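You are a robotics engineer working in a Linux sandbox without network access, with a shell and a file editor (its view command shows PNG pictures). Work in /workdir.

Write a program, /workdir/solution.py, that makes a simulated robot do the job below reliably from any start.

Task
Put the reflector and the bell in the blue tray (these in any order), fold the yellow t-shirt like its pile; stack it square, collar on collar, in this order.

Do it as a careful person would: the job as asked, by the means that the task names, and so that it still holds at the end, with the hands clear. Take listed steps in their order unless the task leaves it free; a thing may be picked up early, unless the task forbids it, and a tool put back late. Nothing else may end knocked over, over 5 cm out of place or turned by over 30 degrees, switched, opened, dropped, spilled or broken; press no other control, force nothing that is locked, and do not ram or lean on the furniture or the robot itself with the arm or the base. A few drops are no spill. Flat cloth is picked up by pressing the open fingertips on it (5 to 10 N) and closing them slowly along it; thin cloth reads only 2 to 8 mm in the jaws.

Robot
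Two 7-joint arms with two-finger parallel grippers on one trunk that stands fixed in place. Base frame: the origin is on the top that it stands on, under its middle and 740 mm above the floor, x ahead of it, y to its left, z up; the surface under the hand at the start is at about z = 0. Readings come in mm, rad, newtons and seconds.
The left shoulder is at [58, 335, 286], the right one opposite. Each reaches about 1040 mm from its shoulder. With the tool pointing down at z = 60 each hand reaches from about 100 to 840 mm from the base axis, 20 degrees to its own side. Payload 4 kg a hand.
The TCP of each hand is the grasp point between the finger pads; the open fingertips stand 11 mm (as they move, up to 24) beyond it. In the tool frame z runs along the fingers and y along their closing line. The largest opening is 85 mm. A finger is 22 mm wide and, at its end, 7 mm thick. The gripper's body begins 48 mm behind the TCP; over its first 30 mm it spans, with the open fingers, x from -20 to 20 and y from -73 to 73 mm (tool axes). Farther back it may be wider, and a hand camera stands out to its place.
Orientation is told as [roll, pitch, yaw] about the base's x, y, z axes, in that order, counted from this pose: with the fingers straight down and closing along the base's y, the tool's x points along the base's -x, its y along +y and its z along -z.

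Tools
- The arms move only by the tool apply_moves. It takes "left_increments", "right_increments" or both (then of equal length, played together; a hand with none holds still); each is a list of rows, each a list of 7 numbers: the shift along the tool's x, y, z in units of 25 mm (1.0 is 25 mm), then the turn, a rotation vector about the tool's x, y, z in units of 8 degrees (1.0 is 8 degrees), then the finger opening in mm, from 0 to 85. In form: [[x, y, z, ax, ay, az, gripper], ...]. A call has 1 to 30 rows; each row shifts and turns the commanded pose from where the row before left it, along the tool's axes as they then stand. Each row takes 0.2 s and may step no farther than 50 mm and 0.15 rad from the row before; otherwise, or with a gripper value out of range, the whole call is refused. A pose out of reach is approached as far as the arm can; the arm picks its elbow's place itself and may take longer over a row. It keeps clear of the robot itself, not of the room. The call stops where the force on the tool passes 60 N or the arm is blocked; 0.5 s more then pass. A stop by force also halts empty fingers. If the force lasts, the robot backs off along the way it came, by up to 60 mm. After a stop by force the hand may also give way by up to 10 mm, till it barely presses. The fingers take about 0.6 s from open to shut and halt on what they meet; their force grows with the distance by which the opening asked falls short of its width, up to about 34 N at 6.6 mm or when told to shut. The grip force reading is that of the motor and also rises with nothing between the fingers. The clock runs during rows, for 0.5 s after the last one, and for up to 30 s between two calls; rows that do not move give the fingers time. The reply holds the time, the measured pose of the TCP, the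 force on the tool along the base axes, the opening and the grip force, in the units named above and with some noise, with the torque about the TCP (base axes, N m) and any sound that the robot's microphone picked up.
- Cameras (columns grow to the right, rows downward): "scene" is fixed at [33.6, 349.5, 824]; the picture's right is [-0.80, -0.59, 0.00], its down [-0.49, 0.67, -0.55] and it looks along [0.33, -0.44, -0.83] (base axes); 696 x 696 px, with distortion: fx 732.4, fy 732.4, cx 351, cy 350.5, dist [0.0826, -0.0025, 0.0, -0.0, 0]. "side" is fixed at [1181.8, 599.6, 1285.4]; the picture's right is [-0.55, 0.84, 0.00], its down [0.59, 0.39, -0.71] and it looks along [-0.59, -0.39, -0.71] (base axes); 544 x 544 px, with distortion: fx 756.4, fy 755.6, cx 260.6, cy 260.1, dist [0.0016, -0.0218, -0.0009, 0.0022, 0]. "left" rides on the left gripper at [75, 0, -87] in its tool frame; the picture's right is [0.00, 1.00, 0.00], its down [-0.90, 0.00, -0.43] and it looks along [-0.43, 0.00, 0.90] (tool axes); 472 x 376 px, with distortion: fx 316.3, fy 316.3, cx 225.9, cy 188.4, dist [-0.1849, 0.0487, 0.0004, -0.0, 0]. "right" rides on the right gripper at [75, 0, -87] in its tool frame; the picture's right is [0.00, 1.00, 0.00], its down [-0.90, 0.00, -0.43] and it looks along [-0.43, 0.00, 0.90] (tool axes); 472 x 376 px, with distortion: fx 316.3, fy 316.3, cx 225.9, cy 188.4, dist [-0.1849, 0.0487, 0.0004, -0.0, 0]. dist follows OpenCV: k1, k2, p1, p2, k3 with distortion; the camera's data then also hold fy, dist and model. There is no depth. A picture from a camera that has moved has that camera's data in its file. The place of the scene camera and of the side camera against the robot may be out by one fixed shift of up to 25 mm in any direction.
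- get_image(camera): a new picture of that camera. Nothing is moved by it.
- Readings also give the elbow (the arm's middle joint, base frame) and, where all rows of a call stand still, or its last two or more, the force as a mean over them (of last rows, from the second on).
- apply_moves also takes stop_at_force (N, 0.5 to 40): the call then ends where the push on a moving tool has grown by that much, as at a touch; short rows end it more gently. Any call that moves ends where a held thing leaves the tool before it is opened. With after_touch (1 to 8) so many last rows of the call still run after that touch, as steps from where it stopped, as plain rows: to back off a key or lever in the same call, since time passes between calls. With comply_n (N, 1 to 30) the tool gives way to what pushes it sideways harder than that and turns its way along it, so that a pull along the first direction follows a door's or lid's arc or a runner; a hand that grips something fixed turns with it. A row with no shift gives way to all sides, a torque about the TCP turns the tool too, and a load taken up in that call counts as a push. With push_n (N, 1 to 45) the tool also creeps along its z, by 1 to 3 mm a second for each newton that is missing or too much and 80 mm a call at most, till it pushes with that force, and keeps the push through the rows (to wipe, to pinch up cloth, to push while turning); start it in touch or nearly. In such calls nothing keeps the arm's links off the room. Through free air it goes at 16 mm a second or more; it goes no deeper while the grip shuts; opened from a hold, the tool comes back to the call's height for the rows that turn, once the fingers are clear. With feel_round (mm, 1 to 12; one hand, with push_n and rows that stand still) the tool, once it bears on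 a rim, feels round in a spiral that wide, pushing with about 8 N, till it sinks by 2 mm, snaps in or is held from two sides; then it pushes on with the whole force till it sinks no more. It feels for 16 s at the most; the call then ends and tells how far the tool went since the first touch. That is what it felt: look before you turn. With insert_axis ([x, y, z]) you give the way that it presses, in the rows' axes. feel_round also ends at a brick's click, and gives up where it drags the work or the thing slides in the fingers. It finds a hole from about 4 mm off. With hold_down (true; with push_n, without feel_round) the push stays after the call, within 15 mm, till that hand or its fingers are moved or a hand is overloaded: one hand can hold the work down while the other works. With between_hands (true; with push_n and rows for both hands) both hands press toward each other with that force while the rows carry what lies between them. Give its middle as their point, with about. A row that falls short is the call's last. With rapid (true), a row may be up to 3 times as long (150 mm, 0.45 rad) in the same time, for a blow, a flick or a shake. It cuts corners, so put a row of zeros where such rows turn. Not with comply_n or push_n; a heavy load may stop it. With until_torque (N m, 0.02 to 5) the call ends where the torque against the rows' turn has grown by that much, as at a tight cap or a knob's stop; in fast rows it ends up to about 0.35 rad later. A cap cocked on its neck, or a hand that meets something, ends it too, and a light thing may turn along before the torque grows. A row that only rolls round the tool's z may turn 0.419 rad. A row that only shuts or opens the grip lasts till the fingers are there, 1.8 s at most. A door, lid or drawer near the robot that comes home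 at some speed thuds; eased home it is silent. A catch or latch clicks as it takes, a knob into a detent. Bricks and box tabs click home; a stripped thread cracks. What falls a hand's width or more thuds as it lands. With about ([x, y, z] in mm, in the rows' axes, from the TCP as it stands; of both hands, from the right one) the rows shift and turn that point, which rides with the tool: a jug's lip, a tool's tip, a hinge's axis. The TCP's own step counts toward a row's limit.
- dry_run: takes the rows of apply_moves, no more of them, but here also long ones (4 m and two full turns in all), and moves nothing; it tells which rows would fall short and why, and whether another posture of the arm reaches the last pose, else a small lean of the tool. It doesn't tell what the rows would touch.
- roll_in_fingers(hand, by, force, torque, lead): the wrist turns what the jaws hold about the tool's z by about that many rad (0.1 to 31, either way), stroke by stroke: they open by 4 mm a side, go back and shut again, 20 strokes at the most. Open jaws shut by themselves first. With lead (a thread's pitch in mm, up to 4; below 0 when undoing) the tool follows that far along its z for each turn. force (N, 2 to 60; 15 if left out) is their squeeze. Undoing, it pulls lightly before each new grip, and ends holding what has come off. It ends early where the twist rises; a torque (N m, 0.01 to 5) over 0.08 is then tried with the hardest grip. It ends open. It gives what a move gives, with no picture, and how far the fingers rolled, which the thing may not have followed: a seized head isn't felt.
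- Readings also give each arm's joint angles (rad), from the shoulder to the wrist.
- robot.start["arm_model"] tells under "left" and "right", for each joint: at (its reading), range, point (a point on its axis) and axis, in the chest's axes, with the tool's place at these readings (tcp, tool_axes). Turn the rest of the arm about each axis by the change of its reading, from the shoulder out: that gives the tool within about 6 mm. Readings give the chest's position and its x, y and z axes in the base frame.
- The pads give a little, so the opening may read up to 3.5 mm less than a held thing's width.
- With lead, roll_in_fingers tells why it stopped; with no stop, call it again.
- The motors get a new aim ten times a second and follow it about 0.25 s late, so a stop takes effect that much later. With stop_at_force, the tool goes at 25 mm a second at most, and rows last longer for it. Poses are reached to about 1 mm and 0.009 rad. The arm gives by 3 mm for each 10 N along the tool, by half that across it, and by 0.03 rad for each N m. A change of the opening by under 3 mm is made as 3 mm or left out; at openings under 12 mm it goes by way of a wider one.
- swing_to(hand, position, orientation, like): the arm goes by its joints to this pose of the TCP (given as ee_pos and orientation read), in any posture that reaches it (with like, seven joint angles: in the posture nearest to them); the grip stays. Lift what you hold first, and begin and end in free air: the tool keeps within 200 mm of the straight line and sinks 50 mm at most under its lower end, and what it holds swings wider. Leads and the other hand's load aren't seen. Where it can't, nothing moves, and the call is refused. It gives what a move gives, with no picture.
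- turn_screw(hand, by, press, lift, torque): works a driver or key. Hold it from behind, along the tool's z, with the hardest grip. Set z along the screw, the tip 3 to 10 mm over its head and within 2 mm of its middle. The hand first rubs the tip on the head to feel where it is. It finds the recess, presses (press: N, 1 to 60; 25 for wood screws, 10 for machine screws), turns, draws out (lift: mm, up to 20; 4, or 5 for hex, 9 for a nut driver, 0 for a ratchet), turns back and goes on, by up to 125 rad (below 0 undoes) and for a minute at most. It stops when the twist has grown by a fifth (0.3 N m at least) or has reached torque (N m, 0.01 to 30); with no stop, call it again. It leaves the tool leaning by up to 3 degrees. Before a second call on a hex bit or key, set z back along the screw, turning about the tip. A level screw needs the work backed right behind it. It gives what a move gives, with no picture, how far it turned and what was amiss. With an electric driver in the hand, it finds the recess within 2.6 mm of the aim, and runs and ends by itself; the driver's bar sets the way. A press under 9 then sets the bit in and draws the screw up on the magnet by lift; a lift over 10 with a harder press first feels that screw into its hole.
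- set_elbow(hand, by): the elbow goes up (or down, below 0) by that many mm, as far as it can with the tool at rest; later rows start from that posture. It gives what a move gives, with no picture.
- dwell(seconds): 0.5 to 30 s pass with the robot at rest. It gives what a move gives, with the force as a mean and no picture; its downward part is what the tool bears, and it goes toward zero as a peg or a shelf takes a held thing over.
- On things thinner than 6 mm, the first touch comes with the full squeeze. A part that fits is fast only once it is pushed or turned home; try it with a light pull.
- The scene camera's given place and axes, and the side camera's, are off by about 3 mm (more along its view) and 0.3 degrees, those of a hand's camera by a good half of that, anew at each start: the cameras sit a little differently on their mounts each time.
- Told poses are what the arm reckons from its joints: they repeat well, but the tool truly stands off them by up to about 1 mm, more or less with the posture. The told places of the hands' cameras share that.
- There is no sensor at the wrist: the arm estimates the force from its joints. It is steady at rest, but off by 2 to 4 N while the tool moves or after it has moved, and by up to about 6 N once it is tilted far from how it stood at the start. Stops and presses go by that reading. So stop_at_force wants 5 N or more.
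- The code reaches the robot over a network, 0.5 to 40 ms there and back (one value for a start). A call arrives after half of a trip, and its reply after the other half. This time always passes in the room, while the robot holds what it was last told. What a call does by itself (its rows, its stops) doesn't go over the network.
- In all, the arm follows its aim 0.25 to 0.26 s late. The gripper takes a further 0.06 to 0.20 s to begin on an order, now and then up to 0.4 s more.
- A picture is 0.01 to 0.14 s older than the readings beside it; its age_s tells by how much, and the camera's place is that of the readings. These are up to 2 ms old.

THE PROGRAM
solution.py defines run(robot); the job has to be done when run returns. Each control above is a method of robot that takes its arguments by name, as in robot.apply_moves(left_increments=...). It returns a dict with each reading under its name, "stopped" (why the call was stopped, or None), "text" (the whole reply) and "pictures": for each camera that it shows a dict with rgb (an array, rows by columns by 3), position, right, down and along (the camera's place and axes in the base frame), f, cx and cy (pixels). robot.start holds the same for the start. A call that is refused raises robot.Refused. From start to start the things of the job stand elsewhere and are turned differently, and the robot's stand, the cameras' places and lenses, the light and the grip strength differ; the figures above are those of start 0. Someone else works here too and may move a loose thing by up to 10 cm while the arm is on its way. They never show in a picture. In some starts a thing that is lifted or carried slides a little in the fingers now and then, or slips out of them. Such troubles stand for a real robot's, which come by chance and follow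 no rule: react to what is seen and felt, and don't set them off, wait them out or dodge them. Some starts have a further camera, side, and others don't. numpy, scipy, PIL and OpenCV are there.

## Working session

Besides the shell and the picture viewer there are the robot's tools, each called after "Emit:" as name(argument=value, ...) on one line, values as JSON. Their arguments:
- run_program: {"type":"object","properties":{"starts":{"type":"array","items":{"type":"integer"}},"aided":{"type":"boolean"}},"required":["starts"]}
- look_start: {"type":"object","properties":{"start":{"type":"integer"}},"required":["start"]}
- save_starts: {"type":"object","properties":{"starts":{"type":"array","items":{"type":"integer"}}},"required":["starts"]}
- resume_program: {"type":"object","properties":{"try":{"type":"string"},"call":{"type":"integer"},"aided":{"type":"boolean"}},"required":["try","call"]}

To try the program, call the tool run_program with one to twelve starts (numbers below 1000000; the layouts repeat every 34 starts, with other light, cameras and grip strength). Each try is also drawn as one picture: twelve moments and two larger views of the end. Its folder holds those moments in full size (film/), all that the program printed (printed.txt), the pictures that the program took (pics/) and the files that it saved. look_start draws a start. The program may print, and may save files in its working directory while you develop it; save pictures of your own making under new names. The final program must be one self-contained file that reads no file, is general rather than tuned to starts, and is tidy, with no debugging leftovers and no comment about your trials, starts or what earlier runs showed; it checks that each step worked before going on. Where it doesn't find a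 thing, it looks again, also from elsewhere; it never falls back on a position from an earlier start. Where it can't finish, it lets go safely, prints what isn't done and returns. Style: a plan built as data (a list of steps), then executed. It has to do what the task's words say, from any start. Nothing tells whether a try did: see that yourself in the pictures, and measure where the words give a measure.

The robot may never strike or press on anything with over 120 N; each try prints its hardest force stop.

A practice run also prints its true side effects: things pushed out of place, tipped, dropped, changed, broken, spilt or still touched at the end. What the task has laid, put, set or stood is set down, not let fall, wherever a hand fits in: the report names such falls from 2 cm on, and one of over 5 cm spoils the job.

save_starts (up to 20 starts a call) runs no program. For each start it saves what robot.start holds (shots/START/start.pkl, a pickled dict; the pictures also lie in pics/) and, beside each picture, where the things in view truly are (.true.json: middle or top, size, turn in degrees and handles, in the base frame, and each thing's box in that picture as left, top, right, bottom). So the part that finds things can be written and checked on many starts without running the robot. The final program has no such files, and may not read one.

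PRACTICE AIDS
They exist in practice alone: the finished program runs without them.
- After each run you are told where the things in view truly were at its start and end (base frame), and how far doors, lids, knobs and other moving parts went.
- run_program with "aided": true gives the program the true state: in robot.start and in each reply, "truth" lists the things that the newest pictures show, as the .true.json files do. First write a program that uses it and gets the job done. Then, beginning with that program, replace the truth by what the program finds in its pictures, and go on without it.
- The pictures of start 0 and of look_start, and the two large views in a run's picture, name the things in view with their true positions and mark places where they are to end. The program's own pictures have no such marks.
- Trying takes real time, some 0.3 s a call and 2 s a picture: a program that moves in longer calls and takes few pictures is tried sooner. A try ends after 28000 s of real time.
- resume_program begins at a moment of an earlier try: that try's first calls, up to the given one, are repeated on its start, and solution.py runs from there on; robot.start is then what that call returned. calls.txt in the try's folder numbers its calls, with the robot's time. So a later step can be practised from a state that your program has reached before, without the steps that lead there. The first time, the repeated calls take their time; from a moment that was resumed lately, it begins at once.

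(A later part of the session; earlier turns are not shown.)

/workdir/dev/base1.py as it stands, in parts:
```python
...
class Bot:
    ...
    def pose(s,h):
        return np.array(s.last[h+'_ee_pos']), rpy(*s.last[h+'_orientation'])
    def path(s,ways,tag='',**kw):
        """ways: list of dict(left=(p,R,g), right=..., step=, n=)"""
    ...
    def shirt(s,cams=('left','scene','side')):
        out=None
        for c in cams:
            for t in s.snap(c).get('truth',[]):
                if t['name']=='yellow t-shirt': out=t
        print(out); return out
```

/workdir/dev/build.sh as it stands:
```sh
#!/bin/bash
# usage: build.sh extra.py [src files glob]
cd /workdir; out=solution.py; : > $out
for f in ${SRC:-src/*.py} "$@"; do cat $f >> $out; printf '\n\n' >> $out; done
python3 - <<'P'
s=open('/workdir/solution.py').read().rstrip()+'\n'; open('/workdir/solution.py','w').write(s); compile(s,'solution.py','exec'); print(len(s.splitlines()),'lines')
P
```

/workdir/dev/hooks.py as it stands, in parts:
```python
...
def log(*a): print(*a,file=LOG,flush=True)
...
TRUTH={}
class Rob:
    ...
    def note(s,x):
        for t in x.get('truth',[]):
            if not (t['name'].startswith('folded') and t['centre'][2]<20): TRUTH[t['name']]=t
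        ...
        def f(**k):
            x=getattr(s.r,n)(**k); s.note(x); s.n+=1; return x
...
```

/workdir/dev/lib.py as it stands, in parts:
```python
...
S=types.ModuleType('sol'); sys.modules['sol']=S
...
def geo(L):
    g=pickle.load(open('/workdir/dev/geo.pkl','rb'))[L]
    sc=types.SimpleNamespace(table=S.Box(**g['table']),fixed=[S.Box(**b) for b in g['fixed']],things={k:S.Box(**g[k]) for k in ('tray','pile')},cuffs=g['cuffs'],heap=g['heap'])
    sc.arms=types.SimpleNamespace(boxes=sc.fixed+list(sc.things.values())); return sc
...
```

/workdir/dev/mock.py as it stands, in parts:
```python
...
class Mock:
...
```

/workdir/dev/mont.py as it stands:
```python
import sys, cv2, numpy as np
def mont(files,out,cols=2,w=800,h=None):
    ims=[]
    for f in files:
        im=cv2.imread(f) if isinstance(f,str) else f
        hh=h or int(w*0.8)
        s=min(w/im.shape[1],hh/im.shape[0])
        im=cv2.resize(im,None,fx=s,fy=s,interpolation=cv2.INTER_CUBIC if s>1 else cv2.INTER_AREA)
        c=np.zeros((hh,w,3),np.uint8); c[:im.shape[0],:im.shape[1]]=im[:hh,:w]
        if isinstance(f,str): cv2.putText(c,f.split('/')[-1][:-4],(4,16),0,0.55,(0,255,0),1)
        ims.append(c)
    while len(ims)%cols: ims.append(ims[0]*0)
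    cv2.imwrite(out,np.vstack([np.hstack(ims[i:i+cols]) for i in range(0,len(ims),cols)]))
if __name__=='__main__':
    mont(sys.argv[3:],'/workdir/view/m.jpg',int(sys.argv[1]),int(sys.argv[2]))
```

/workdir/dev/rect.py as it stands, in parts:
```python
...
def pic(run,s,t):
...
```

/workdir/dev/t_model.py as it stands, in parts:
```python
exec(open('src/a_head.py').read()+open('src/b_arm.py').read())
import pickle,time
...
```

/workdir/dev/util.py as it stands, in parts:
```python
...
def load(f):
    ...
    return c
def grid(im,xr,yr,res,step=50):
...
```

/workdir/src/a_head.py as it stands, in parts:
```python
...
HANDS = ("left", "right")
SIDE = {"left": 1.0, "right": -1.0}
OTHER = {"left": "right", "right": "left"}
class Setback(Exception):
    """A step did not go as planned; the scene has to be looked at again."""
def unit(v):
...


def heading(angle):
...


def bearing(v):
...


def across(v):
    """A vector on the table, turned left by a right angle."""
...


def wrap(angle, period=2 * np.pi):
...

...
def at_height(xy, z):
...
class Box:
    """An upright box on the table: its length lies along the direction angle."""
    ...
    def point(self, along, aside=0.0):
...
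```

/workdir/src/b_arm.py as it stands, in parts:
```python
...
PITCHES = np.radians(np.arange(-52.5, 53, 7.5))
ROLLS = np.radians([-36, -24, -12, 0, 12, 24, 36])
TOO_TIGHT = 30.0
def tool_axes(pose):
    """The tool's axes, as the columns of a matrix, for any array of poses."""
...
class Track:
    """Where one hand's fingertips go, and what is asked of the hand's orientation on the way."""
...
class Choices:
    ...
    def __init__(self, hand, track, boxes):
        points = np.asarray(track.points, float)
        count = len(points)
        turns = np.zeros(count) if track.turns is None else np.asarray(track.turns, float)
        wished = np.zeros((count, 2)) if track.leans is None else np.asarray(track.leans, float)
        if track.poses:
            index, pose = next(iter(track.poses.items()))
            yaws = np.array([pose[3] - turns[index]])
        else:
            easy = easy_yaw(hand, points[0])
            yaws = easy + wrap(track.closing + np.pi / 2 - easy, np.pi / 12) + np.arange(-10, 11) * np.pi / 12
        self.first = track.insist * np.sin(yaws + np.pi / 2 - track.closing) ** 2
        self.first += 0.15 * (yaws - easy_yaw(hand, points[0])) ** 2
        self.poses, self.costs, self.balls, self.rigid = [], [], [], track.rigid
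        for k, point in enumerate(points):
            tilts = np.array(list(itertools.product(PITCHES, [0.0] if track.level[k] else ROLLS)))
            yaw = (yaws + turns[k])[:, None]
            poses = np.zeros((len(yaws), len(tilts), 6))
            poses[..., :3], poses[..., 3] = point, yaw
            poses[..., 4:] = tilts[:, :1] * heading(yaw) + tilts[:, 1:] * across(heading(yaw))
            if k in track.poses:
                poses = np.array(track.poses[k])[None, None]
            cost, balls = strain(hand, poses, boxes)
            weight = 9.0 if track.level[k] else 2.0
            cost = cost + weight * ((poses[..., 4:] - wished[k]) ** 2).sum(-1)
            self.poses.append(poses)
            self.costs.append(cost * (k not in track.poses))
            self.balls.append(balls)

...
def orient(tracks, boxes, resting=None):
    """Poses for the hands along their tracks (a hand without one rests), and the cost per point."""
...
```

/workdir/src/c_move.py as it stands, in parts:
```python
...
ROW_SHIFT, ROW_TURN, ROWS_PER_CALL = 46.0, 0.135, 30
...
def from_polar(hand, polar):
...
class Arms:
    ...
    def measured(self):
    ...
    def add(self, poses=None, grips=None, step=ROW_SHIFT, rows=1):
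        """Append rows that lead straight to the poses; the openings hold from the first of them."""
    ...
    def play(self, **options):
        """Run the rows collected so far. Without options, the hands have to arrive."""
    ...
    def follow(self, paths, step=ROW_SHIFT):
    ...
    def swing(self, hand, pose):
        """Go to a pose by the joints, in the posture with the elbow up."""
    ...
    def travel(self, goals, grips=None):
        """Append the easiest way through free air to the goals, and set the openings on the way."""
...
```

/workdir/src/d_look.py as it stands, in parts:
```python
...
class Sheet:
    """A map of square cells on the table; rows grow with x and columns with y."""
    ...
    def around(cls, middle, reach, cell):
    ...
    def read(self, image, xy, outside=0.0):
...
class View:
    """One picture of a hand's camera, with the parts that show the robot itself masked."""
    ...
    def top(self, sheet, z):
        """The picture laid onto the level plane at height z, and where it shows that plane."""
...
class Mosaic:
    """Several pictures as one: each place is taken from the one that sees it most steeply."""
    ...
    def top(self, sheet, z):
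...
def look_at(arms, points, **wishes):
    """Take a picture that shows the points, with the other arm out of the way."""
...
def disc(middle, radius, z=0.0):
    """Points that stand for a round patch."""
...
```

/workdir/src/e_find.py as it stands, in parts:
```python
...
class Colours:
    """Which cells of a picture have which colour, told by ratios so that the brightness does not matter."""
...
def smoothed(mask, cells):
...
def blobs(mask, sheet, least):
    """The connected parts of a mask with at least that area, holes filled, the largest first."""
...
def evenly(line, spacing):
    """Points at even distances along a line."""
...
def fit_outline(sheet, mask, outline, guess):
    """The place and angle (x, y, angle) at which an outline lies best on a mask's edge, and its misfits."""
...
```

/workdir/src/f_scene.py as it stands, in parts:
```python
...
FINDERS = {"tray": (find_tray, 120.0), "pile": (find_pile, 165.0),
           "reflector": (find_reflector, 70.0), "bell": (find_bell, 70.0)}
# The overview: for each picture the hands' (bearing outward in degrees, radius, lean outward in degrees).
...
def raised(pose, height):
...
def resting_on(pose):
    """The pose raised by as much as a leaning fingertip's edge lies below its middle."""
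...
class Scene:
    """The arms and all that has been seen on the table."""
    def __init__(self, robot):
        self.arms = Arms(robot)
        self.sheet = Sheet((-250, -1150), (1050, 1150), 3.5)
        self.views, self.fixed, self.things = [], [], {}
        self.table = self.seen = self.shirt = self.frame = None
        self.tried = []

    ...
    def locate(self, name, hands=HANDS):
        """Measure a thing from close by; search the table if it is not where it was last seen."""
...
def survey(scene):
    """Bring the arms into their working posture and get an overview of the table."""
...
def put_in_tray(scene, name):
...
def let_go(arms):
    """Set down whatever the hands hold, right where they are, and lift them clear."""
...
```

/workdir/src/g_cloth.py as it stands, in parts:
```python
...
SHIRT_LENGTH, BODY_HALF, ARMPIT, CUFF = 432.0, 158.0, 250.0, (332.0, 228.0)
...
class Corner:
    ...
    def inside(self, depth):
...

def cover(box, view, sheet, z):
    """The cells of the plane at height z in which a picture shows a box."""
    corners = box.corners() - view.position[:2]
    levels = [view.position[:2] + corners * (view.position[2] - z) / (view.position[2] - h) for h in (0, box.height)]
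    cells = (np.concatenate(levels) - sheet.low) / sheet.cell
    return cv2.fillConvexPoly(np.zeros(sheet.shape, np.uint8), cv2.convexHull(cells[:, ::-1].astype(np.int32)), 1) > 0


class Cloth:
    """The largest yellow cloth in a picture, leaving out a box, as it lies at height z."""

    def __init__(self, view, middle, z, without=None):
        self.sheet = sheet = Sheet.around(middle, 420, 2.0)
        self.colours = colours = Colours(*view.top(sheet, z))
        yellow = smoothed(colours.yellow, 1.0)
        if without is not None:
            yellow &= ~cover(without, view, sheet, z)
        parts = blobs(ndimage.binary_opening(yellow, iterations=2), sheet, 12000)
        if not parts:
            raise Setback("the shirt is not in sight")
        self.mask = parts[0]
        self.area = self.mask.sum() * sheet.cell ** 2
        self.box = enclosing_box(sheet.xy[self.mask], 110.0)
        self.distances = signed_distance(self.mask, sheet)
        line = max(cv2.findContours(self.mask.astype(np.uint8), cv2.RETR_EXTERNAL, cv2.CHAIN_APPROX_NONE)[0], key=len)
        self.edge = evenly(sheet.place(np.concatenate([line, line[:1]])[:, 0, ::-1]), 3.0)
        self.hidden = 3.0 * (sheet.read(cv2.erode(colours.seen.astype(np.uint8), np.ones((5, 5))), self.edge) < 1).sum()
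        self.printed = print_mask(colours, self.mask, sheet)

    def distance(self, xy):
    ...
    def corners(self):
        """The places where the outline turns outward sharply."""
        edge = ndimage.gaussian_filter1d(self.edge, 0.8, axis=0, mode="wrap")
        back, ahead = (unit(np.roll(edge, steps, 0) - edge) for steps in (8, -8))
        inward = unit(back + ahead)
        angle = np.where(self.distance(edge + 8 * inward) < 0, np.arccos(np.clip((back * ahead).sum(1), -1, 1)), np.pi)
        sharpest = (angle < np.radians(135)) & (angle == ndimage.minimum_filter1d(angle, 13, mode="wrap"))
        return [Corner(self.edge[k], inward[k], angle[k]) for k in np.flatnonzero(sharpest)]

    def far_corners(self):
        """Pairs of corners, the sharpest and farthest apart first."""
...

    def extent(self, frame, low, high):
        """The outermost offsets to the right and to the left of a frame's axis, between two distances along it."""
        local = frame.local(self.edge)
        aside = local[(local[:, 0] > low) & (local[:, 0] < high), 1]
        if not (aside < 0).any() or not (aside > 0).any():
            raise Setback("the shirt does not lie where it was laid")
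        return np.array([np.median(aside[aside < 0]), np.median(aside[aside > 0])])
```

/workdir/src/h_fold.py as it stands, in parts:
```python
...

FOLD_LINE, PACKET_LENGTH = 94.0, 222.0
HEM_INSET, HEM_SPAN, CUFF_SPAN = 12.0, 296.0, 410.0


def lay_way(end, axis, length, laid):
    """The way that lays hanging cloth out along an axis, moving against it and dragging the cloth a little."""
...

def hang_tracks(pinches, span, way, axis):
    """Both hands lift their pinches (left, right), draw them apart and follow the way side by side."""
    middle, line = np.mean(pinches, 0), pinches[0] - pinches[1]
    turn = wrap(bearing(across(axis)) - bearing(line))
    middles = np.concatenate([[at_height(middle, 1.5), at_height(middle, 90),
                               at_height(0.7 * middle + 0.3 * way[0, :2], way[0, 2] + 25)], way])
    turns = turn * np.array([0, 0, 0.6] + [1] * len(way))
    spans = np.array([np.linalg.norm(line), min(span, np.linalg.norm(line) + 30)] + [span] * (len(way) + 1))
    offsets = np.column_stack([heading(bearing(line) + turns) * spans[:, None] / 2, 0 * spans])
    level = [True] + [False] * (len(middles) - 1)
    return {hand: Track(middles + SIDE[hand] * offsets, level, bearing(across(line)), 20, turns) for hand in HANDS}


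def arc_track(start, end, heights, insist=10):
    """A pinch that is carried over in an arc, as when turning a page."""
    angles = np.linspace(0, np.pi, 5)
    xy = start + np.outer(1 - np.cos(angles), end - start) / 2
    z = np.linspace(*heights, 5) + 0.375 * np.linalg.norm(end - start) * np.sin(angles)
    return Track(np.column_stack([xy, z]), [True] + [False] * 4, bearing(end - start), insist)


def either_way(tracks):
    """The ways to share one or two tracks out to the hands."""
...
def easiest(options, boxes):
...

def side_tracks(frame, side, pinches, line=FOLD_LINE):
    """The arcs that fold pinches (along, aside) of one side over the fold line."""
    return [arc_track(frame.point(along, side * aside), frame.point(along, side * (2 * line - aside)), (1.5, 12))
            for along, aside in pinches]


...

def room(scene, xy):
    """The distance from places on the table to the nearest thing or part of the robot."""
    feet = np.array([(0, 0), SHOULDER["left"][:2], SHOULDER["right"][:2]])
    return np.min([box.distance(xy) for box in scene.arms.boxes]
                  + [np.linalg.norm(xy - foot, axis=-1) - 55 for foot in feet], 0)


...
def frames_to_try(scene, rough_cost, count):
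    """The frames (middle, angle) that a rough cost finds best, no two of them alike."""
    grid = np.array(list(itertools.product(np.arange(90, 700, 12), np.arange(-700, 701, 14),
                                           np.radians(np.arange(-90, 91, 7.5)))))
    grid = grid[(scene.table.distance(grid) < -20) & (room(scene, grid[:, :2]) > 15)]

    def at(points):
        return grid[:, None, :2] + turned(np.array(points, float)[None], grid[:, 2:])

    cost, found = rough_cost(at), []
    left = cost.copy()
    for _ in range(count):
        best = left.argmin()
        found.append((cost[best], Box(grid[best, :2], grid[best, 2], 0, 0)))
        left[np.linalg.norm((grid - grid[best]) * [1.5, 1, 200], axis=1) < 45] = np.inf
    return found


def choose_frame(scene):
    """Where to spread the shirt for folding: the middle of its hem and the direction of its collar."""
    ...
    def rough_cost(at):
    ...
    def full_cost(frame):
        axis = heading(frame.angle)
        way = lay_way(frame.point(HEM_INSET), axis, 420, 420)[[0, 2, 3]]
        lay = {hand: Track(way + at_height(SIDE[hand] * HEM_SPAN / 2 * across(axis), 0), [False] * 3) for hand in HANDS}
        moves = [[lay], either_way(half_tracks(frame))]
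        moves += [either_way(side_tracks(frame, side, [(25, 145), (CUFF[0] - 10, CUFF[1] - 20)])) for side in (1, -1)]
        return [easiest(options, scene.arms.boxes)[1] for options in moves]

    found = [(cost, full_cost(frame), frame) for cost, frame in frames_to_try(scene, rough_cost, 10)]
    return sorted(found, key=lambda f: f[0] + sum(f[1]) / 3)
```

View /workdir/view/m.jpg

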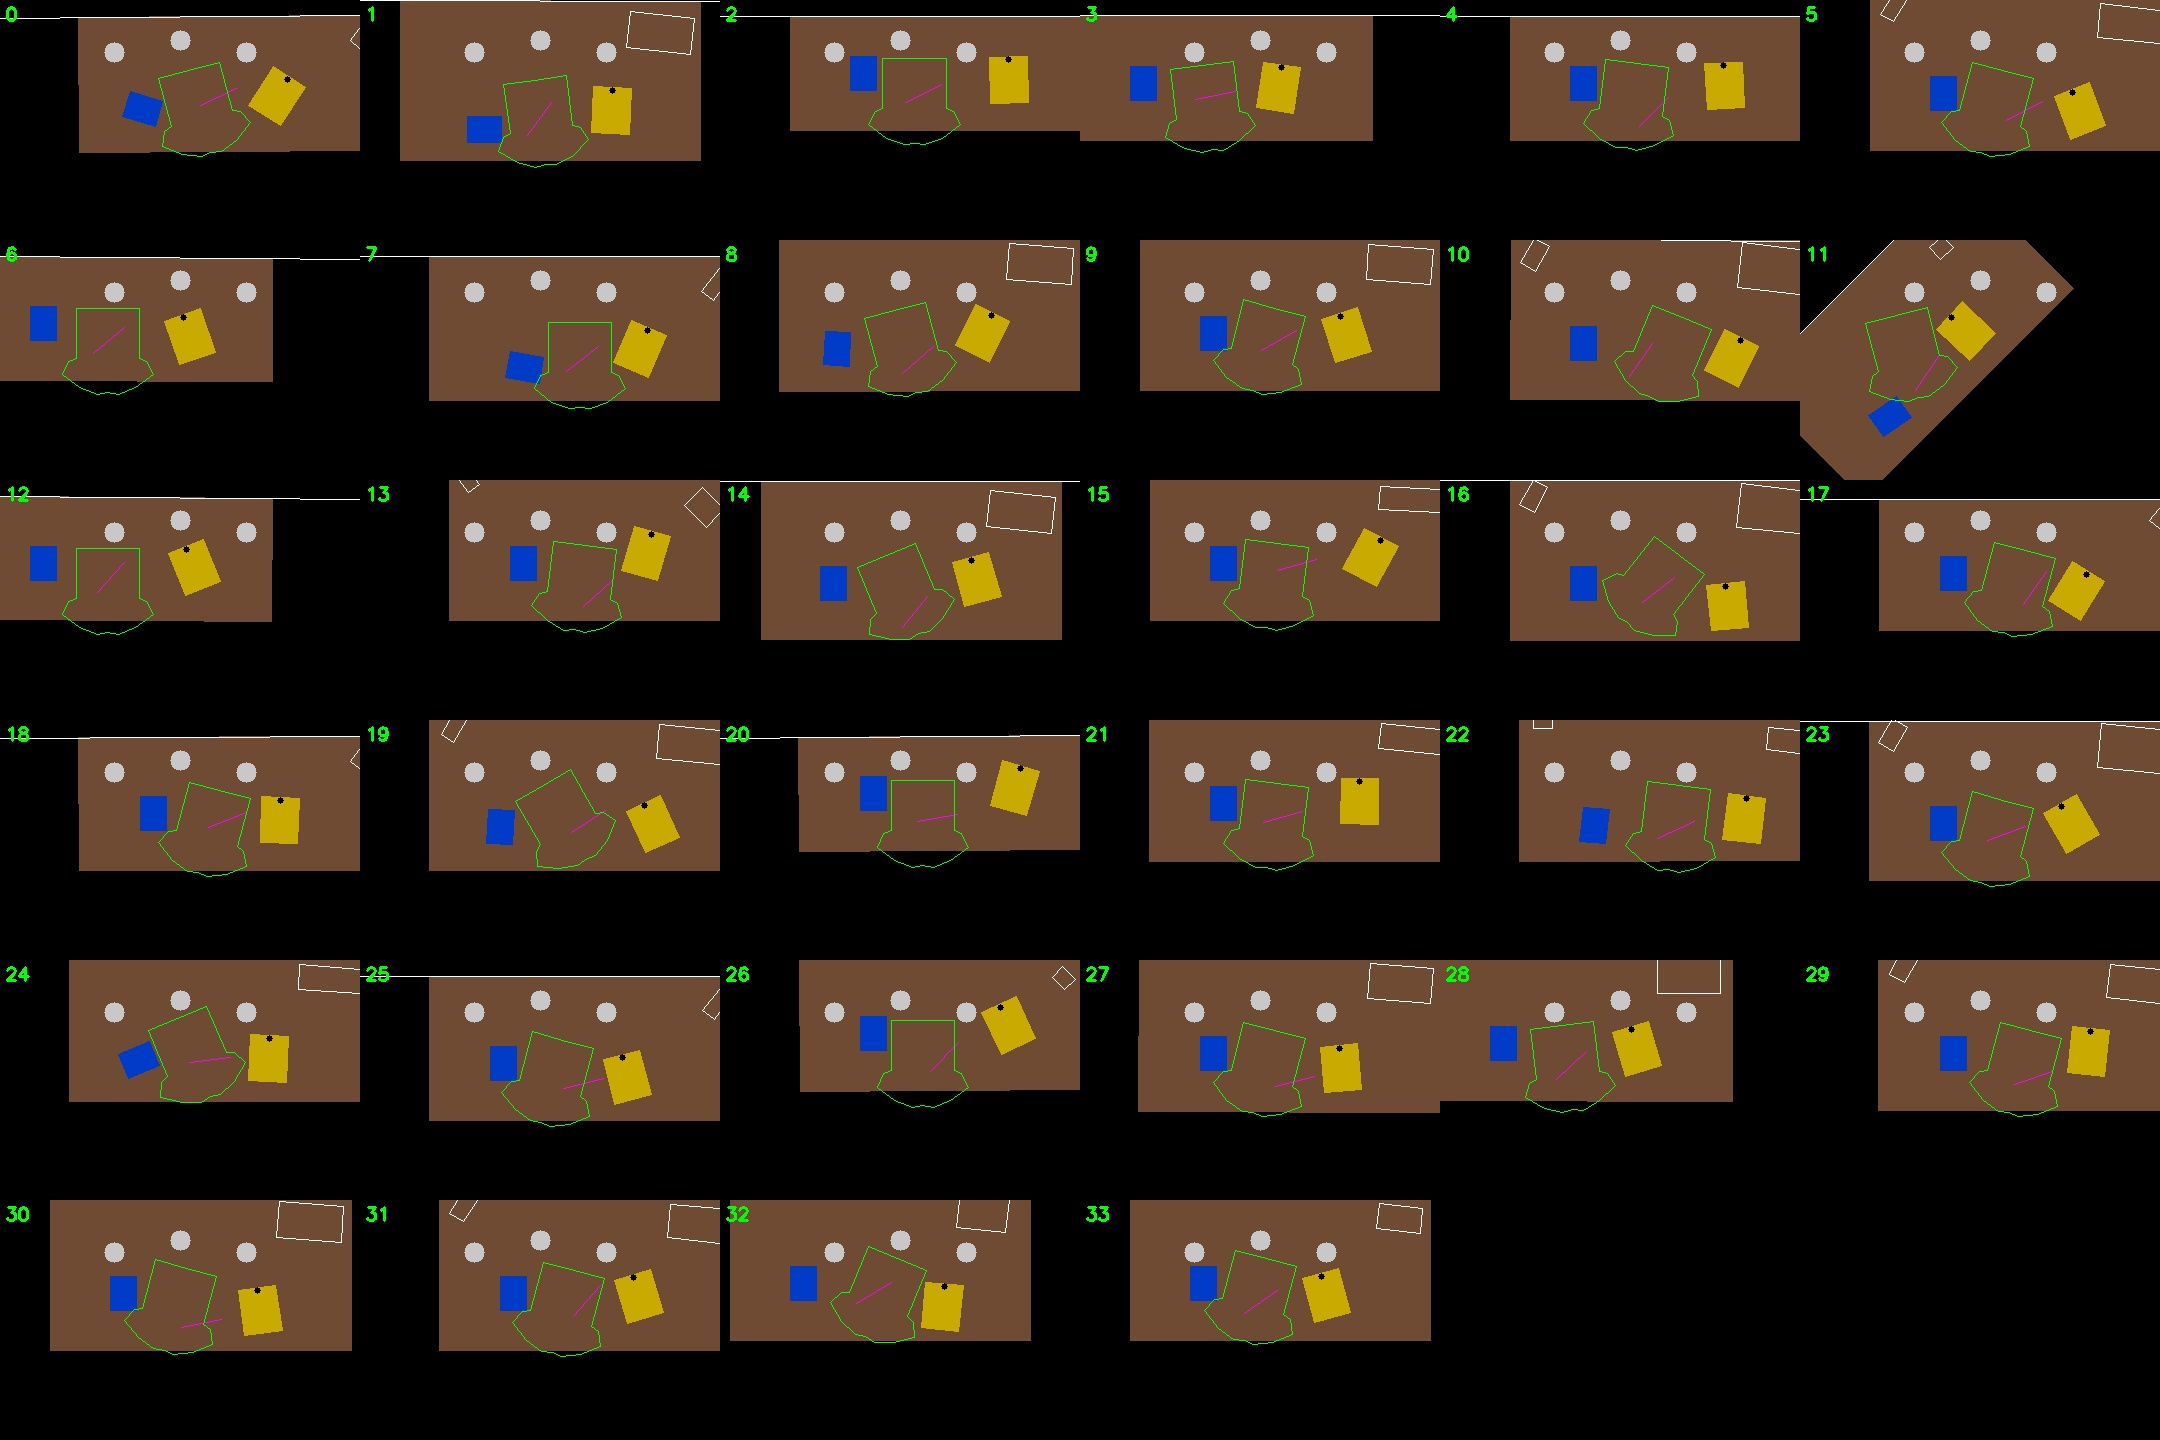

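```bash
cd /workdir && python3 - <<'E'
s=open('src/h_fold.py').read()
s=s.replace('''FOLD_LINE, PACKET_LENGTH = 94.0, 222.0
HEM_INSET, HEM_SPAN, CUFF_SPAN = 12.0, 296.0, 410.0
''','''PACKET_LENGTH, PACKET_HALF = 226.0, 91.0
HEM_INSET, HEM_SPAN, HEM_DROP = 10.0, 298.0, 405.0
CUFF_SPAN, CUFF_DROP = 410.0, 320.0
PINCH_HEIGHT, PINCH_OPENING = 1.0, 36.0
''')
a=s.index('def hang_tracks'); b=s.index('def arc_track')
s=s[:a]+'''def hang_tracks(pinches, spans, way, axis):
    """Both hands lift their pinches (left, right) and follow the way side by side, so far apart."""
    middle, line = np.mean(pinches, 0), pinches[0] - pinches[1]
    turn = wrap(bearing(across(axis)) - bearing(line))
    middles = np.concatenate([[at_height(middle, PINCH_HEIGHT), at_height(middle, 90),
                               at_height(0.7 * middle + 0.3 * way[0, :2], way[0, 2] + 25)], way])
    turns = turn * np.array([0, 0, 0.6] + [1] * len(way))
    spans = np.array([np.linalg.norm(line), min(spans[0], np.linalg.norm(line) + 30), spans[0], *spans])
    offsets = np.column_stack([heading(bearing(line) + turns) * spans[:, None] / 2, 0 * spans])
    level = [True] + [False] * (len(middles) - 1)
    return {hand: Track(middles + SIDE[hand] * offsets, level, bearing(across(line)), 20, turns) for hand in HANDS}


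'''+s[b:]
a=s.index('def side_tracks'); b=s.index('def room')
s=s[:a]+'''def side_tracks(frame, side, hem, sleeve, line=PACKET_HALF):
    """The arcs that fold one side over a line, by pinches (along, aside) at the hem and on the sleeve.

    A pinch gathers half its opening, the fold's roll takes up cloth at the hem, and a sleeve has some slack.
    """
    return [arc_track(frame.point(along, side * aside),
                      frame.point(along, side * (2 * line - aside + PINCH_OPENING / 2 + give)), (PINCH_HEIGHT, 12))
            for (along, aside), give in ((hem, 12), (sleeve, -10))]


def half_tracks(frame, half_width=PACKET_HALF):
    """The arcs that bring the hem of the narrow strip up to the shoulders."""
    end = 2 * (SHIRT_LENGTH - PACKET_LENGTH) - 58
    return [arc_track(frame.point(20, aside), frame.point(end, aside), (PINCH_HEIGHT, 22), 20)
            for aside in (half_width - 25, 25 - half_width)]


def stack_track(packet, pile, height):
    """From the packet's fold end up, and over to the pile, where it is drawn out with its front on top."""
    grip = packet.point(20)
    lifts = [at_height(grip, height + 4), at_height(packet.point(50), height + 110),
             at_height(packet.point(150), height + 250)]
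    end = 26 - PACKET_LENGTH / 2
    lay = [at_height(pile.point(end + before), pile.height + z)
           for before, z in ((245, 235), (245, 175), (170, 150), (95, 115), (35, 65), (0, 14))]
    turn = wrap(pile.angle + np.pi - packet.angle)
    leans = [(0, 0)] * len(lifts) + [0.75 * heading(pile.angle)] * (len(lay) - 1) + [0.5 * heading(pile.angle)]
    return Track(np.array(lifts + lay), [True] + [False] * 8, packet.angle, 200, [0] * 3 + [turn] * len(lay),
                 np.array(leans))


'''+s[b:]
s=s.replace('lay_way(frame.point(HEM_INSET), axis, 420, 420)','lay_way(frame.point(HEM_INSET + 10), axis, HEM_DROP, HEM_DROP)')
s=s.replace('side_tracks(frame, side, [(25, 145), (CUFF[0] - 10, CUFF[1] - 20)])','side_tracks(frame, side, (22, BODY_HALF - 10), np.subtract(CUFF, 12))')
s=s.replace('''        return [easiest(options, scene.arms.boxes)[1] for options in moves]

    found = [(cost, full_cost(frame), frame) for cost, frame in frames_to_try(scene, rough_cost, 10)]
    return sorted(found, key=lambda f: f[0] + sum(f[1]) / 3)
''','''        return sum(easiest(options, scene.arms.boxes)[1] for options in moves) / 3

    return min(frames_to_try(scene, rough_cost, 5), key=lambda found: found[0] + full_cost(found[1]))[1]
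''')
s+='''

def opening_tracks(scene, pinches):
    """Lift two far corners, draw them apart, and lay the shirt out with its lower edge away from the robot."""
    frame = scene.frame
    far = next(along for along in range(370, 0, -10) if along < 240
               or scene.table.distance(frame.point(along, np.array([BODY_HALF, -BODY_HALF]))).max() < -45)
    near = max(far - CUFF_DROP, 70)
    last = next(span for span in np.arange(CUFF_SPAN, 0, -20) if span < 280
                or room(scene, frame.point(near, np.array([span, -span]) / 2)).min() > 35)
    way = lay_way(frame.point(near), heading(frame.angle), CUFF_DROP, far - near)
    return [hang_tracks(order, [CUFF_SPAN] * 3 + [last], way, heading(frame.angle)) for order in (pinches, pinches[::-1])]


def spreading_tracks(scene, pinches):
    axis = heading(scene.frame.angle)
    way = lay_way(scene.frame.point(HEM_INSET + 10), axis, HEM_DROP, HEM_DROP)
    return hang_tracks(pinches, [HEM_SPAN] * len(way), way, axis)
'''
open('src/h_fold.py','w').write(s)
s=open('src/b_arm.py').read()
s=s.replace('ROLLS = np.radians([-36, -24, -12, 0, 12, 24, 36])','ROLLS = np.radians([-45, -30, -15, 0, 15, 30, 45])')
s=s.replace('''            weight = 9.0 if track.level[k] else 2.0
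''','''            weight = 9.0 if track.level[k] or wished[k].any() else 2.0
''')
open('src/b_arm.py','w').write(s)
s=open('src/g_cloth.py').read()
s=s.replace('for steps in (8, -8))','for steps in (11, -11))')
s=s.replace('''    def extent(self''','''    def spread_frame(self, guess):
        """Where the outline of a spread shirt lies on the cloth (the hem's middle, the collar's way), or None."""
        body = evenly(np.array([(ARMPIT - 30, -BODY_HALF), (0, -BODY_HALF), (0, BODY_HALF), (ARMPIT - 30, BODY_HALF)]), 10)
        place, misfit = fit_outline(self.sheet, self.mask, body, [*guess.middle, guess.angle])
        frame = Box(place[:2], place[2], 0, 0)
        shoulders = frame.point(np.array([370, 370, 395]), np.array([-95, 95, 0]))
        fits = np.percentile(np.abs(misfit), 85) < 12 and self.distance(shoulders).max() < 0
        return frame if fits else None

    def start(self, frame, half_width):
        """How far along a frame's axis the cloth begins."""
        local = frame.local(self.edge)
        along = local[np.abs(local[:, 1]) < half_width, 0]
        if not (along < 100).any():
            raise Setback("the shirt does not lie where it was laid")
        return np.median(along[along < 100])

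    def extent(self''')
s=s.replace('The outermost offsets to the right and to the left of','The offsets of the edges to the right and to the left of')
open('src/g_cloth.py','w').write(s)
E
cat > src/i_steps.py <<'E'
# ---------------------------------------------------------------- handling the shirt

def backed_off(pose, distance):
    return pose - np.concatenate([distance * tool_axes(pose)[:, 2], np.zeros(3)])


def pinch(arms, poses, opening):
    """Press the open fingertips on the cloth and close them slowly along it."""
    arms.pose = arms.measured()
    arms.add({hand: raised(pose, 14) for hand, pose in poses.items()})
    arms.add(poses, rows=2)
    for width in [opening, *np.arange(opening - 7, 3, -7), 0, 0]:
        arms.add({hand: raised(arms.pose[hand], 0.12) for hand in poses}, dict.fromkeys(poses, float(width)), rows=2)
    arms.play()
    return holds_cloth(arms, poses)


def holds_cloth(arms, hands):
    return all(0.8 < arms.width(hand) < 22 for hand in hands)


def carry_cloth(scene, options, opening=PINCH_OPENING, step=ROW_SHIFT):
    """Pinch the cloth, carry it along the easiest of the tracks, and let go of it at their end."""
    arms = scene.arms
    paths, cost = easiest(options, arms.boxes)
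    if cost > TOO_TIGHT:
        raise Setback("the shirt is out of reach")
    takes = {hand: resting_on(path[0]) for hand, path in paths.items()}
    resting = {OTHER[hand]: arms.aside(OTHER[hand], paths[hand]) for hand in paths if len(paths) == 1}
    arms.travel({**resting, **{hand: raised(pose, 70) for hand, pose in takes.items()}}, dict.fromkeys(paths, opening))
    arms.play()
    if not pinch(arms, takes, opening):
        raise Setback("the pinch took no cloth")
    arms.follow({hand: path[1:] for hand, path in paths.items()}, step)
    arms.play()
    if not holds_cloth(arms, paths):
        raise Setback("the cloth slipped out")
    arms.add({hand: backed_off(arms.pose[hand], 1) for hand in paths}, dict.fromkeys(paths, 34.0), rows=4)
    arms.add({hand: backed_off(arms.pose[hand], 40) for hand in paths}, step=20)
    arms.add({hand: raised(arms.pose[hand], 50) for hand in paths})
    arms.play()


def grown(box, margin):
    return Box(box.middle, box.angle, box.length + 2 * margin, box.width + 2 * margin, box.height)


def see_shirt(scene, z=4.0):
    """Look at the shirt where it is expected, and from elsewhere until all of its outline has been seen."""
    views, problem = [], Setback("the shirt is not in sight")
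    for _ in range(4):
        if scene.shirt is None:
            survey(scene)
            continue
        outline = grown(scene.shirt, 25).corners()
        points = evenly(np.concatenate([outline, outline[:1]]), 90)
        points = scene.shirt.middle + 0.9 * (points - scene.shirt.middle)
        views.append(look_at(scene.arms, np.column_stack([points, 0 * points[:, 0]]), nearest=400, avoid=views))
        try:
            cloth = Cloth(views, scene.shirt.middle, z, scene.things["pile"])
        except Setback as setback:
            scene.shirt, problem = None, setback
            continue
        scene.shirt = cloth.box
        if cloth.hidden < 10 or len(views) > 2:
            return cloth
    raise problem


def expect(scene, frame, low, high, half_width):
    scene.shirt = Box(frame.point((low + high) / 2), frame.angle, high - low, 2 * half_width, 110.0)


def spread_shirt(scene):
    """Lay the shirt out flat, front down: first by two far corners, to free the hem, then by the hem."""
    scene.frame = choose_frame(scene)
    for _ in range(5):
        cloth = see_shirt(scene)
        frame = cloth.spread_frame(scene.frame)
        if frame and not cloth.printed.sum() * cloth.sheet.cell ** 2 > 400:
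            scene.frame, scene.cloth = frame, cloth
            return
        hem = cloth.hem()
        if hem:
            pinches = sorted((corner.inside(1.4 * HEM_INSET) for corner in hem), key=lambda xy: -scene.frame.local(xy)[1])
            carry_cloth(scene, [spreading_tracks(scene, pinches)])
            expect(scene, scene.frame, 0, SHIRT_LENGTH, CUFF[1])
        else:
            carry_cloth(scene, opening_tracks(scene, [corner.inside(14) for corner in cloth.far_corners()[0]]))
            expect(scene, scene.frame, 40, 390, CUFF[1])
    raise Setback("the shirt does not lie flat")


def sleeve_pinch(scene, cloth, side):
    """The place (along, aside) nearest to the sleeve's outer tip that the fingers can get at."""
    frame = scene.frame
    places = cloth.sheet.xy[cloth.distances < -9]
    local = frame.local(places) * [1, side]
    free = (scene.table.distance(places) < -16) & (room(scene, places) > 38) & (local[:, 0] > 270) & (local[:, 1] > 115)
    if not free.any():
        raise Setback("the sleeve cannot be reached")
    return local[free][(local[free] @ [0.7, 1.0]).argmax()]


def fold_side(scene, side):
    """Fold one side of the shirt, with its sleeve, over onto the back."""
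    frame, cloth = scene.frame, scene.cloth
    edge = side * cloth.extent(frame, 20, 60)[(side + 1) // 2]
    tracks = side_tracks(frame, side, (cloth.start(frame, 120) + 24, edge - 10), sleeve_pinch(scene, cloth, side))
    carry_cloth(scene, either_way(tracks), step=35)
    scene.cloth = see_shirt(scene, 7.0)


def fold_half(scene):
    """Bring the hem up to the shoulders."""
    frame, cloth = scene.frame, scene.cloth
    low, high = cloth.extent(frame, 25, 90), cloth.extent(frame, 300, 380)
    ends = frame.point(np.array([cloth.start(frame, 60), 340]), np.array([low.mean(), high.mean()]))
    scene.frame = frame = Box(ends[0], bearing(ends[1] - ends[0]), 0, 0)
    carry_cloth(scene, either_way(half_tracks(frame, np.ptp(low) / 2)), 45.0)
    expect(scene, frame, SHIRT_LENGTH - PACKET_LENGTH - 20, SHIRT_LENGTH + 20, PACKET_HALF + 20)
    scene.frame = Box(frame.point(SHIRT_LENGTH - PACKET_LENGTH), frame.angle, 0, 0)
    scene.cloth = see_shirt(scene, 14.0)


def stack(scene):
    """Turn the packet over onto the pile, collar on collar."""
    frame, cloth = scene.frame, scene.cloth
    low, high = cloth.extent(frame, 30, 80), cloth.extent(frame, 120, 170)
    ends = frame.point(np.array([cloth.start(frame, 50), 145]), np.array([low.mean(), high.mean()]))
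    packet = Box(ends[0], frame.angle, 0, 0)
    pile = scene.locate("pile")
    carry_cloth(scene, either_way([stack_track(packet, pile, 0.0)]), 56.0, step=35)
    look_at(scene.arms, disc(pile.middle, 170), nearest=400)
E
python3 - <<'E'
s=open('/workdir/src/g_cloth.py').read()
old=s[s.index('class Cloth:'):s.index('        parts = blobs(ndimage.binary_opening')]
new='''class Cloth:
    """The largest yellow cloth in the pictures, as it lies at height z; the pile is left out."""

    def __init__(self, views, middle, z, pile=None):
        self.sheet = sheet = Sheet.around(middle, 420, 2.0)
        self.colours = colours = Colours(*Mosaic(views).top(sheet, z))
        yellow = smoothed(colours.yellow, 1.0)
        for view in views if pile else []:
            yellow &= ~cover(grown(pile, 5), view, sheet, z)
'''
s=s.replace(old,new)
g='''def grown(box, margin):
    return Box(box.middle, box.angle, box.length + 2 * margin, box.width + 2 * margin, box.height)


'''
s=s.replace('def cover(',g+'def cover(')
open('/workdir/src/g_cloth.py','w').write(s)
t=open('/workdir/src/i_steps.py').read().replace(g,''); open('/workdir/src/i_steps.py','w').write(t)
t=open('/workdir/src/f_scene.py').read().replace('self.shirt = self.frame = None','self.shirt = self.frame = self.cloth = None'); open('/workdir/src/f_scene.py','w').write(t)
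E
cat > dev/t.py <<'E'
from lib import *
import time
from multiprocessing import Pool
def one(L):
    sc=geo(L); t=time.time(); f=sc.frame=S.choose_frame(sc); B=sc.arms.boxes
    u=S.unit(sc.cuffs[0]-sc.cuffs[1]); P=[sc.cuffs[0]+4*u,sc.cuffs[1]-14*u]
    op=S.opening_tracks(sc,P); c0=[round(S.orient(o,B)[1],1) for o in op]
    far=f.local((op[0]['left'].points[3]+op[0]['right'].points[3])/2)[0]-35
    c1=S.orient(S.spreading_tracks(sc,[f.point(far-10,148),f.point(far-10,-148)]),B)[1]
    pile=sc.things['pile']
    r=[S.orient(o,B) for o in S.either_way([S.stack_track(S.Box(f.point(206),f.angle,0,0),pile,0)])]
    best=min(r,key=lambda x:x[1]); p=list(best[0].values())[0]
    print(L,np.round(f.middle),round(np.degrees(f.angle)),'open',*c0,'far',round(far),'last',round(np.linalg.norm(op[0]['left'].points[-1]-op[0]['right'].points[-1])),'hem',round(c1,1),'stack',*[round(x[1],1) for x in r],np.round(np.degrees(p[:,4:]@S.heading(pile.angle))),np.round(np.degrees(p[:,4:]@S.across(S.heading(pile.angle)))),flush=True)
    return f.__dict__
with Pool(2) as p: F=p.map(one,range(34))
pickle.dump(F,open('/workdir/dev/frames.pkl','wb'))
E
OMP_NUM_THREADS=1 OPENBLAS_NUM_THREADS=1 timeout 570 python3 dev/t.py | sort -n | sed 's/\. / /g; s/  */ /g'
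```

```text
0 [114 -28.] 38 open 4.4 6.6 far 370 last 290 hem 8.6 stack 0.4 2.2 [14 14 26 45 45 45 45 45 30.] [-5 -5 7 7 -0 -0 -0 -0 -0.]
1 [198 -28.] 7 open 0.3 0.8 far 330 last 410 hem 0.6 stack 0.3 2.0 [ 0 0 13 45 45 45 45 45 30.] [ 0 0 10 0 0 0 0 0 0.]
2 [90 70.] 0 open 2.8 3.7 far 310 last 290 hem 0.9 stack 0.3 6.4 [-0 0 15 45 45 45 45 45 30.] [-7 0 -0 7 -0 -0 -0 -0 -0.]
3 [ 126 -294.] 7 open 0.6 11.6 far 310 last 390 hem 0.6 stack 0.5 0.4 [-6 -2 14 30 45 45 45 45 30.] [22 7 4 0 0 0 0 0 0.]
4 [114 84.] -7 open 1.3 0.8 far 320 last 310 hem 0.7 stack 0.3 6.1 [-1 0 16 45 45 45 45 45 30.] [-7 0 5 8 0 0 0 0 0.]
5 [150 112.] -15 open 1.1 1.4 far 320 last 370 hem 0.5 stack 0.4 8.8 [-4 0 17 45 45 45 45 30 30.] [-6 0 -3 -8 -0 -0 -0 -0 -0.]
6 [ 138 -364.] 0 open 0.3 7.8 far 310 last 410 hem 0.8 stack 0.6 0.5 [-7 -2 14 30 45 45 45 30 30.] [-21 -7 -5 0 0 0 -7 0 0.]
7 [90 14.] 38 open 2.8 4.4 far 370 last 410 hem 10.4 stack 0.3 3.7 [13 13 27 45 45 45 45 45 30.] [-7 -7 2 0 0 0 0 0 0.]
8 [138 -70.] 22 open 1.0 1.9 far 330 last 350 hem 1.2 stack 0.3 1.2 [ 6 6 16 45 45 45 45 45 30.] [-5 -5 6 15 -0 -0 -0 -0 -0.]
9 [138 70.] -15 open 1.2 3.7 far 330 last 410 hem 0.6 stack 0.4 6.0 [ 0 4 21 45 45 45 45 45 30.] [ 0 6 5 15 8 0 0 0 0.]
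10 [174 322.] -38 open 0.6 0.3 far 350 last 370 hem 0.3 stack 0.4 12.9 [ 4 3 16 30 45 45 45 45 30.] [22 15 4 0 0 0 0 0 0.]
11 [ 174 -420.] 15 open 0.3 4.1 far 370 last 370 hem 1.0 stack 0.6 0.4 [-8 0 17 45 45 45 45 45 30.] [-13 0 -1 -0 -0 -0 -0 -0 -0.]
12 [ 138 -364.] 0 open 0.5 8.7 far 310 last 410 hem 0.8 stack 0.6 0.5 [-9 -3 14 30 45 45 45 30 30.] [-21 -7 -6 -0 -0 -0 -8 -0 -0.]
13 [126 224.] -7 open 1.0 0.8 far 310 last 310 hem 0.8 stack 1.5 4.4 [ 2 1 15 45 45 45 45 45 30.] [-15 -7 2 15 7 -0 -0 -0 -0.]
14 [174 -70.] 22 open 0.5 0.8 far 340 last 410 hem 0.5 stack 0.4 3.4 [ 0 0 15 45 45 45 45 45 30.] [ 0 0 2 -15 -7 0 0 0 0.]
15 [114 84.] -7 open 3.8 7.3 far 320 last 310 hem 0.7 stack 0.8 5.0 [ 3 0 14 45 45 45 45 45 30.] [-7 0 5 15 7 -0 -0 -0 -0.]
16 [162 336.] -38 open 1.0 0.7 far 370 last 270 hem 0.3 stack 0.5 15.9 [15 10 21 30 45 45 30 30 30.] [16 11 1 -0 -0 -8 -0 -0 -0.]
17 [150 224.] -15 open 1.3 0.6 far 320 last 350 hem 0.5 stack 0.3 2.9 [ 4 2 17 45 45 45 45 45 30.] [-14 -7 -3 0 0 0 0 0 0.]
18 [150 196.] -15 open 1.6 1.9 far 320 last 390 hem 0.5 stack 0.3 4.7 [-3 -2 15 45 45 45 45 45 30.] [-15 -7 -3 -0 -0 -0 -0 -0 -0.]
19 [102 -14.] 38 open 3.9 6.8 far 370 last 310 hem 9.5 stack 0.4 16.4 [ 3 2 15 30 45 45 45 30 30.] [-15 -7 3 7 -0 -0 -0 -0 -0.]
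20 [102 112.] 0 open 2.2 4.4 far 300 last 290 hem 1.1 stack 1.5 9.7 [ 2 0 14 45 45 45 45 45 30.] [-7 0 4 15 8 0 0 0 0.]
21 [114 84.] -7 open 2.0 4.1 far 320 last 310 hem 0.7 stack 0.4 7.5 [-1 0 16 45 45 45 45 45 30.] [-7 0 6 15 8 0 0 0 0.]
22 [126 294.] -7 open 1.0 1.1 far 310 last 410 hem 0.6 stack 0.4 22.6 [-0 -0 15 45 45 45 45 45 30.] [-22 -7 -0 0 0 0 0 0 0.]
23 [198 112.] -15 open 0.5 2.1 far 320 last 370 hem 0.6 stack 0.2 6.3 [ 0 5 27 45 45 45 45 45 30.] [ 0 5 5 -0 -0 -0 -0 -0 -0.]
24 [ 90 -14.] 22 open 3.1 6.2 far 330 last 270 hem 4.0 stack 0.3 2.9 [ 3 3 17 45 45 45 45 45 30.] [-7 -7 -0 7 -0 -0 -0 -0 -0.]
25 [198 112.] -15 open 0.5 3.8 far 320 last 370 hem 0.6 stack 0.4 5.5 [ 0 4 7 30 45 45 45 30 30.] [ 0 7 13 15 0 0 0 0 0.]
26 [102 112.] 0 open 3.3 0.9 far 300 last 290 hem 1.1 stack 0.4 22.2 [-6 0 20 45 45 45 45 45 30.] [-14 0 7 15 -0 -0 -0 -0 -0.]
27 [150 70.] -15 open 0.5 5.3 far 330 last 390 hem 0.5 stack 0.2 3.4 [ 0 3 19 45 45 45 45 45 30.] [ 0 7 9 -0 -0 -0 -0 -0 -0.]
28 [ 126 -294.] 7 open 0.2 8.0 far 310 last 390 hem 0.6 stack 0.4 0.5 [ 1 3 20 45 45 45 45 45 30.] [ 7 15 27 -0 -0 -0 -0 -0 -0.]
29 [150 252.] -15 open 1.0 1.9 far 320 last 350 hem 0.5 stack 0.4 5.6 [-4 -1 15 45 45 45 45 45 30.] [-22 -7 -2 0 0 0 0 0 0.]
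30 [138 28.] -15 open 0.6 2.3 far 330 last 410 hem 0.6 stack 0.2 3.6 [ 0 3 20 45 45 45 45 45 30.] [0 7 8 0 0 0 0 0 0.]
31 [150 168.] -15 open 1.9 0.6 far 320 last 370 hem 0.5 stack 0.3 6.7 [-4 0 17 45 45 45 45 45 30.] [-6 0 -2 0 0 0 0 0 0.]
32 [ 90 -14.] -22 open 1.9 8.5 far 330 last 270 hem 4.2 stack 0.3 0.5 [ 0 2 21 45 45 45 45 45 30.] [ 0 7 17 7 -0 -0 -0 -0 -0.]
33 [90 28.] -15 open 0.8 3.8 far 330 last 330 hem 1.5 stack 0.9 2.3 [ 0 0 17 45 45 45 45 45 30.] [ 0 0 -1 -23 -15 -0 -0 -0 -0.]
```

```bash
cd /workdir && python3 - <<'E'
s=open('src/h_fold.py').read()
s=s.replace('''    return [hang_tracks(order, [CUFF_SPAN] * 3 + [last], way, heading(frame.angle)) for order in (pinches, pinches[::-1])]
''','''    return hang_tracks(pinches, [CUFF_SPAN] * 3 + [last], way, heading(frame.angle))
''')
s=s.replace('''    cost, found = rough_cost(at), []
''','''    cost, found = rough_cost(at) + (grid[:, 2] / 0.4) ** 2, []
''')
s=s.replace('np.arange(-90, 91, 7.5)','np.arange(-45, 46, 5)')
open('src/h_fold.py','w').write(s)
s=open('src/i_steps.py').read()
s=s.replace('''            carry_cloth(scene, opening_tracks(scene, [corner.inside(14) for corner in cloth.far_corners()[0]]))
''','''            pinches = sorted((corner.inside(14) for corner in cloth.far_corners()[0]), key=lambda xy: -xy[1])
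            carry_cloth(scene, [opening_tracks(scene, pinches)])
''')
open('src/i_steps.py','w').write(s)
E
cat >> dev/hooks.py <<'E'
_see=see_shirt
def see_shirt(scene,*a,**k):
    c=_see(scene,*a,**k); log('SEE',len(VIEWS),scene.arms.robot.n,round(c.area),c.hidden,scene.frame,TRUTH.get('yellow t-shirt')); return c
_easiest=easiest; QUIET=[1]
_carry=carry_cloth
def carry_cloth(scene,options,*a,**k):
    p,c=_easiest(options,scene.arms.boxes)
    log('CARRY',scene.arms.robot.n,round(c,1),{h:np.round(np.r_[q[0,:3],np.degrees(q[0,3:]),q[-1,:3],np.degrees(q[-1,3:])]).tolist() for h,q in p.items()})
    pickle.dump({k:v for k,v in scene.__dict__.items() if k in('table','fixed','things','shirt','frame','seen')} and {k:(v.__dict__ if isinstance(v,Box) else v) for k,v in dict(table=scene.table,shirt=scene.shirt,frame=scene.frame,fixed=[b.__dict__ for b in scene.fixed],things={n:b.__dict__ for n,b in scene.things.items()}).items()},open('state%03d.pkl'%scene.arms.robot.n,'wb'))
    return _carry(scene,options,*a,**k)
_pinch=pinch
def pinch(arms,poses,*a,**k):
    r=_pinch(arms,poses,*a,**k); print([arms.width(h) for h in poses],end=' '); return r
E
cat > dev/x4.py <<'E'
def run(robot):
    robot=Rob(robot); scene=Scene(robot)
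    survey(scene)
    for name in ('reflector','bell'):
        for k in range(4):
            try: put_in_tray(scene,name); break
            except Setback as e:
                print('SETBACK',e); let_go(scene.arms)
    try:
        spread_shirt(scene); fold_side(scene,1); fold_side(scene,-1); fold_half(scene); stack(scene)
        log('END',len(VIEWS),TRUTH)
    except Setback as e:
        print('SETBACK',e); let_go(scene.arms)
        if scene.shirt: look_at(scene.arms,disc(scene.shirt.middle,250),nearest=400)
E
dev/build.sh dev/hooks.py dev/x4.py
cat > dev/t.py <<'E'
# dry test of the cloth steps on stored pictures
from lib import *
import rect, util, mock
s=84; sc0=geo(s%34)
rob=mock.Mock(s,S); sc=S.Scene(rob); sc.table,sc.fixed=sc0.table,sc0.fixed
for k,b in sc0.things.items(): sc.note(k,b)
for h in ('right','left'): sc.arms.swing(h,S.from_polar(h,[0,400,330,0,0,0]))
sc.shirt=S.Box(sc0.heap,0,250,200,110)
tags=iter(['heap','up','flat','side1','side-1','half','end','end','end'])
def snap(arms,hand):
    t=next(tags); print('snap',t,hand,np.round(arms.pose[hand][:3])); return S.View(util.load(rect.pic('008',s,t)[0]),[])
S.snap=snap; S.choose_frame=lambda sc:S.Box(np.array([160.,150]),0,0,0)
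_c=S.carry_cloth
def c(scene,o,*a,**k):
    print({h:np.round(t.points[[0,-1]]).tolist() for h,t in o[0].items()}); _c(scene,o,*a,**k)
S.carry_cloth=c
_C=S.Cloth
def C(*a):
    x=_C(*a); x.hidden=0; return x
S.Cloth=C
sc.locate=lambda n:sc.things[n]
S.spread_shirt(sc); print(sc.frame); S.fold_side(sc,1); S.fold_side(sc,-1); S.fold_half(sc); S.stack(sc)
E
python3 dev/t.py
```

```text
1392 lines
snap heap left [340. 125. 280.]
{'left': [[281.0, 275.0, 1.0], [230.0, 355.0, 10.0]], 'right': [[417.0, 103.0, 1.0], [230.0, -55.0, 10.0]]}
snap up right [321.  96. 490.]
{'left': [[479.0, 324.0, 1.0], [180.0, 299.0, 10.0]], 'right': [[513.0, 38.0, 1.0], [180.0, 1.0, 10.0]]}
snap flat right [322.  97. 490.]
Box(middle=array([139.3157683 , 176.95567985]), angle=np.float64(0.03504580641137019), length=0, width=0, height=0.0)
{'left': [[159.0, 325.0, 1.0], [162.0, 243.0, 12.0]], 'right': [[452.0, 378.0, 1.0], [459.0, 188.0, 12.0]]}
snap side1 right [304. 141. 490.]
{'left': [[167.0, 40.0, 1.0], [164.0, 103.0, 12.0]], 'right': [[495.0, -3.0, 1.0], [488.0, 192.0, 12.0]]}
snap side-1 right [410.  75. 350.]
{'left': [[151.0, 213.0, 1.0], [484.0, 241.0, 22.0]], 'right': [[161.0, 101.0, 1.0], [494.0, 129.0, 22.0]]}
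snap half right [456. 128. 280.]
{'left': [[390.0, 174.0, 4.0], [515.0, 545.0, 56.0]]}
snap end left [428. 536. 280.]
```

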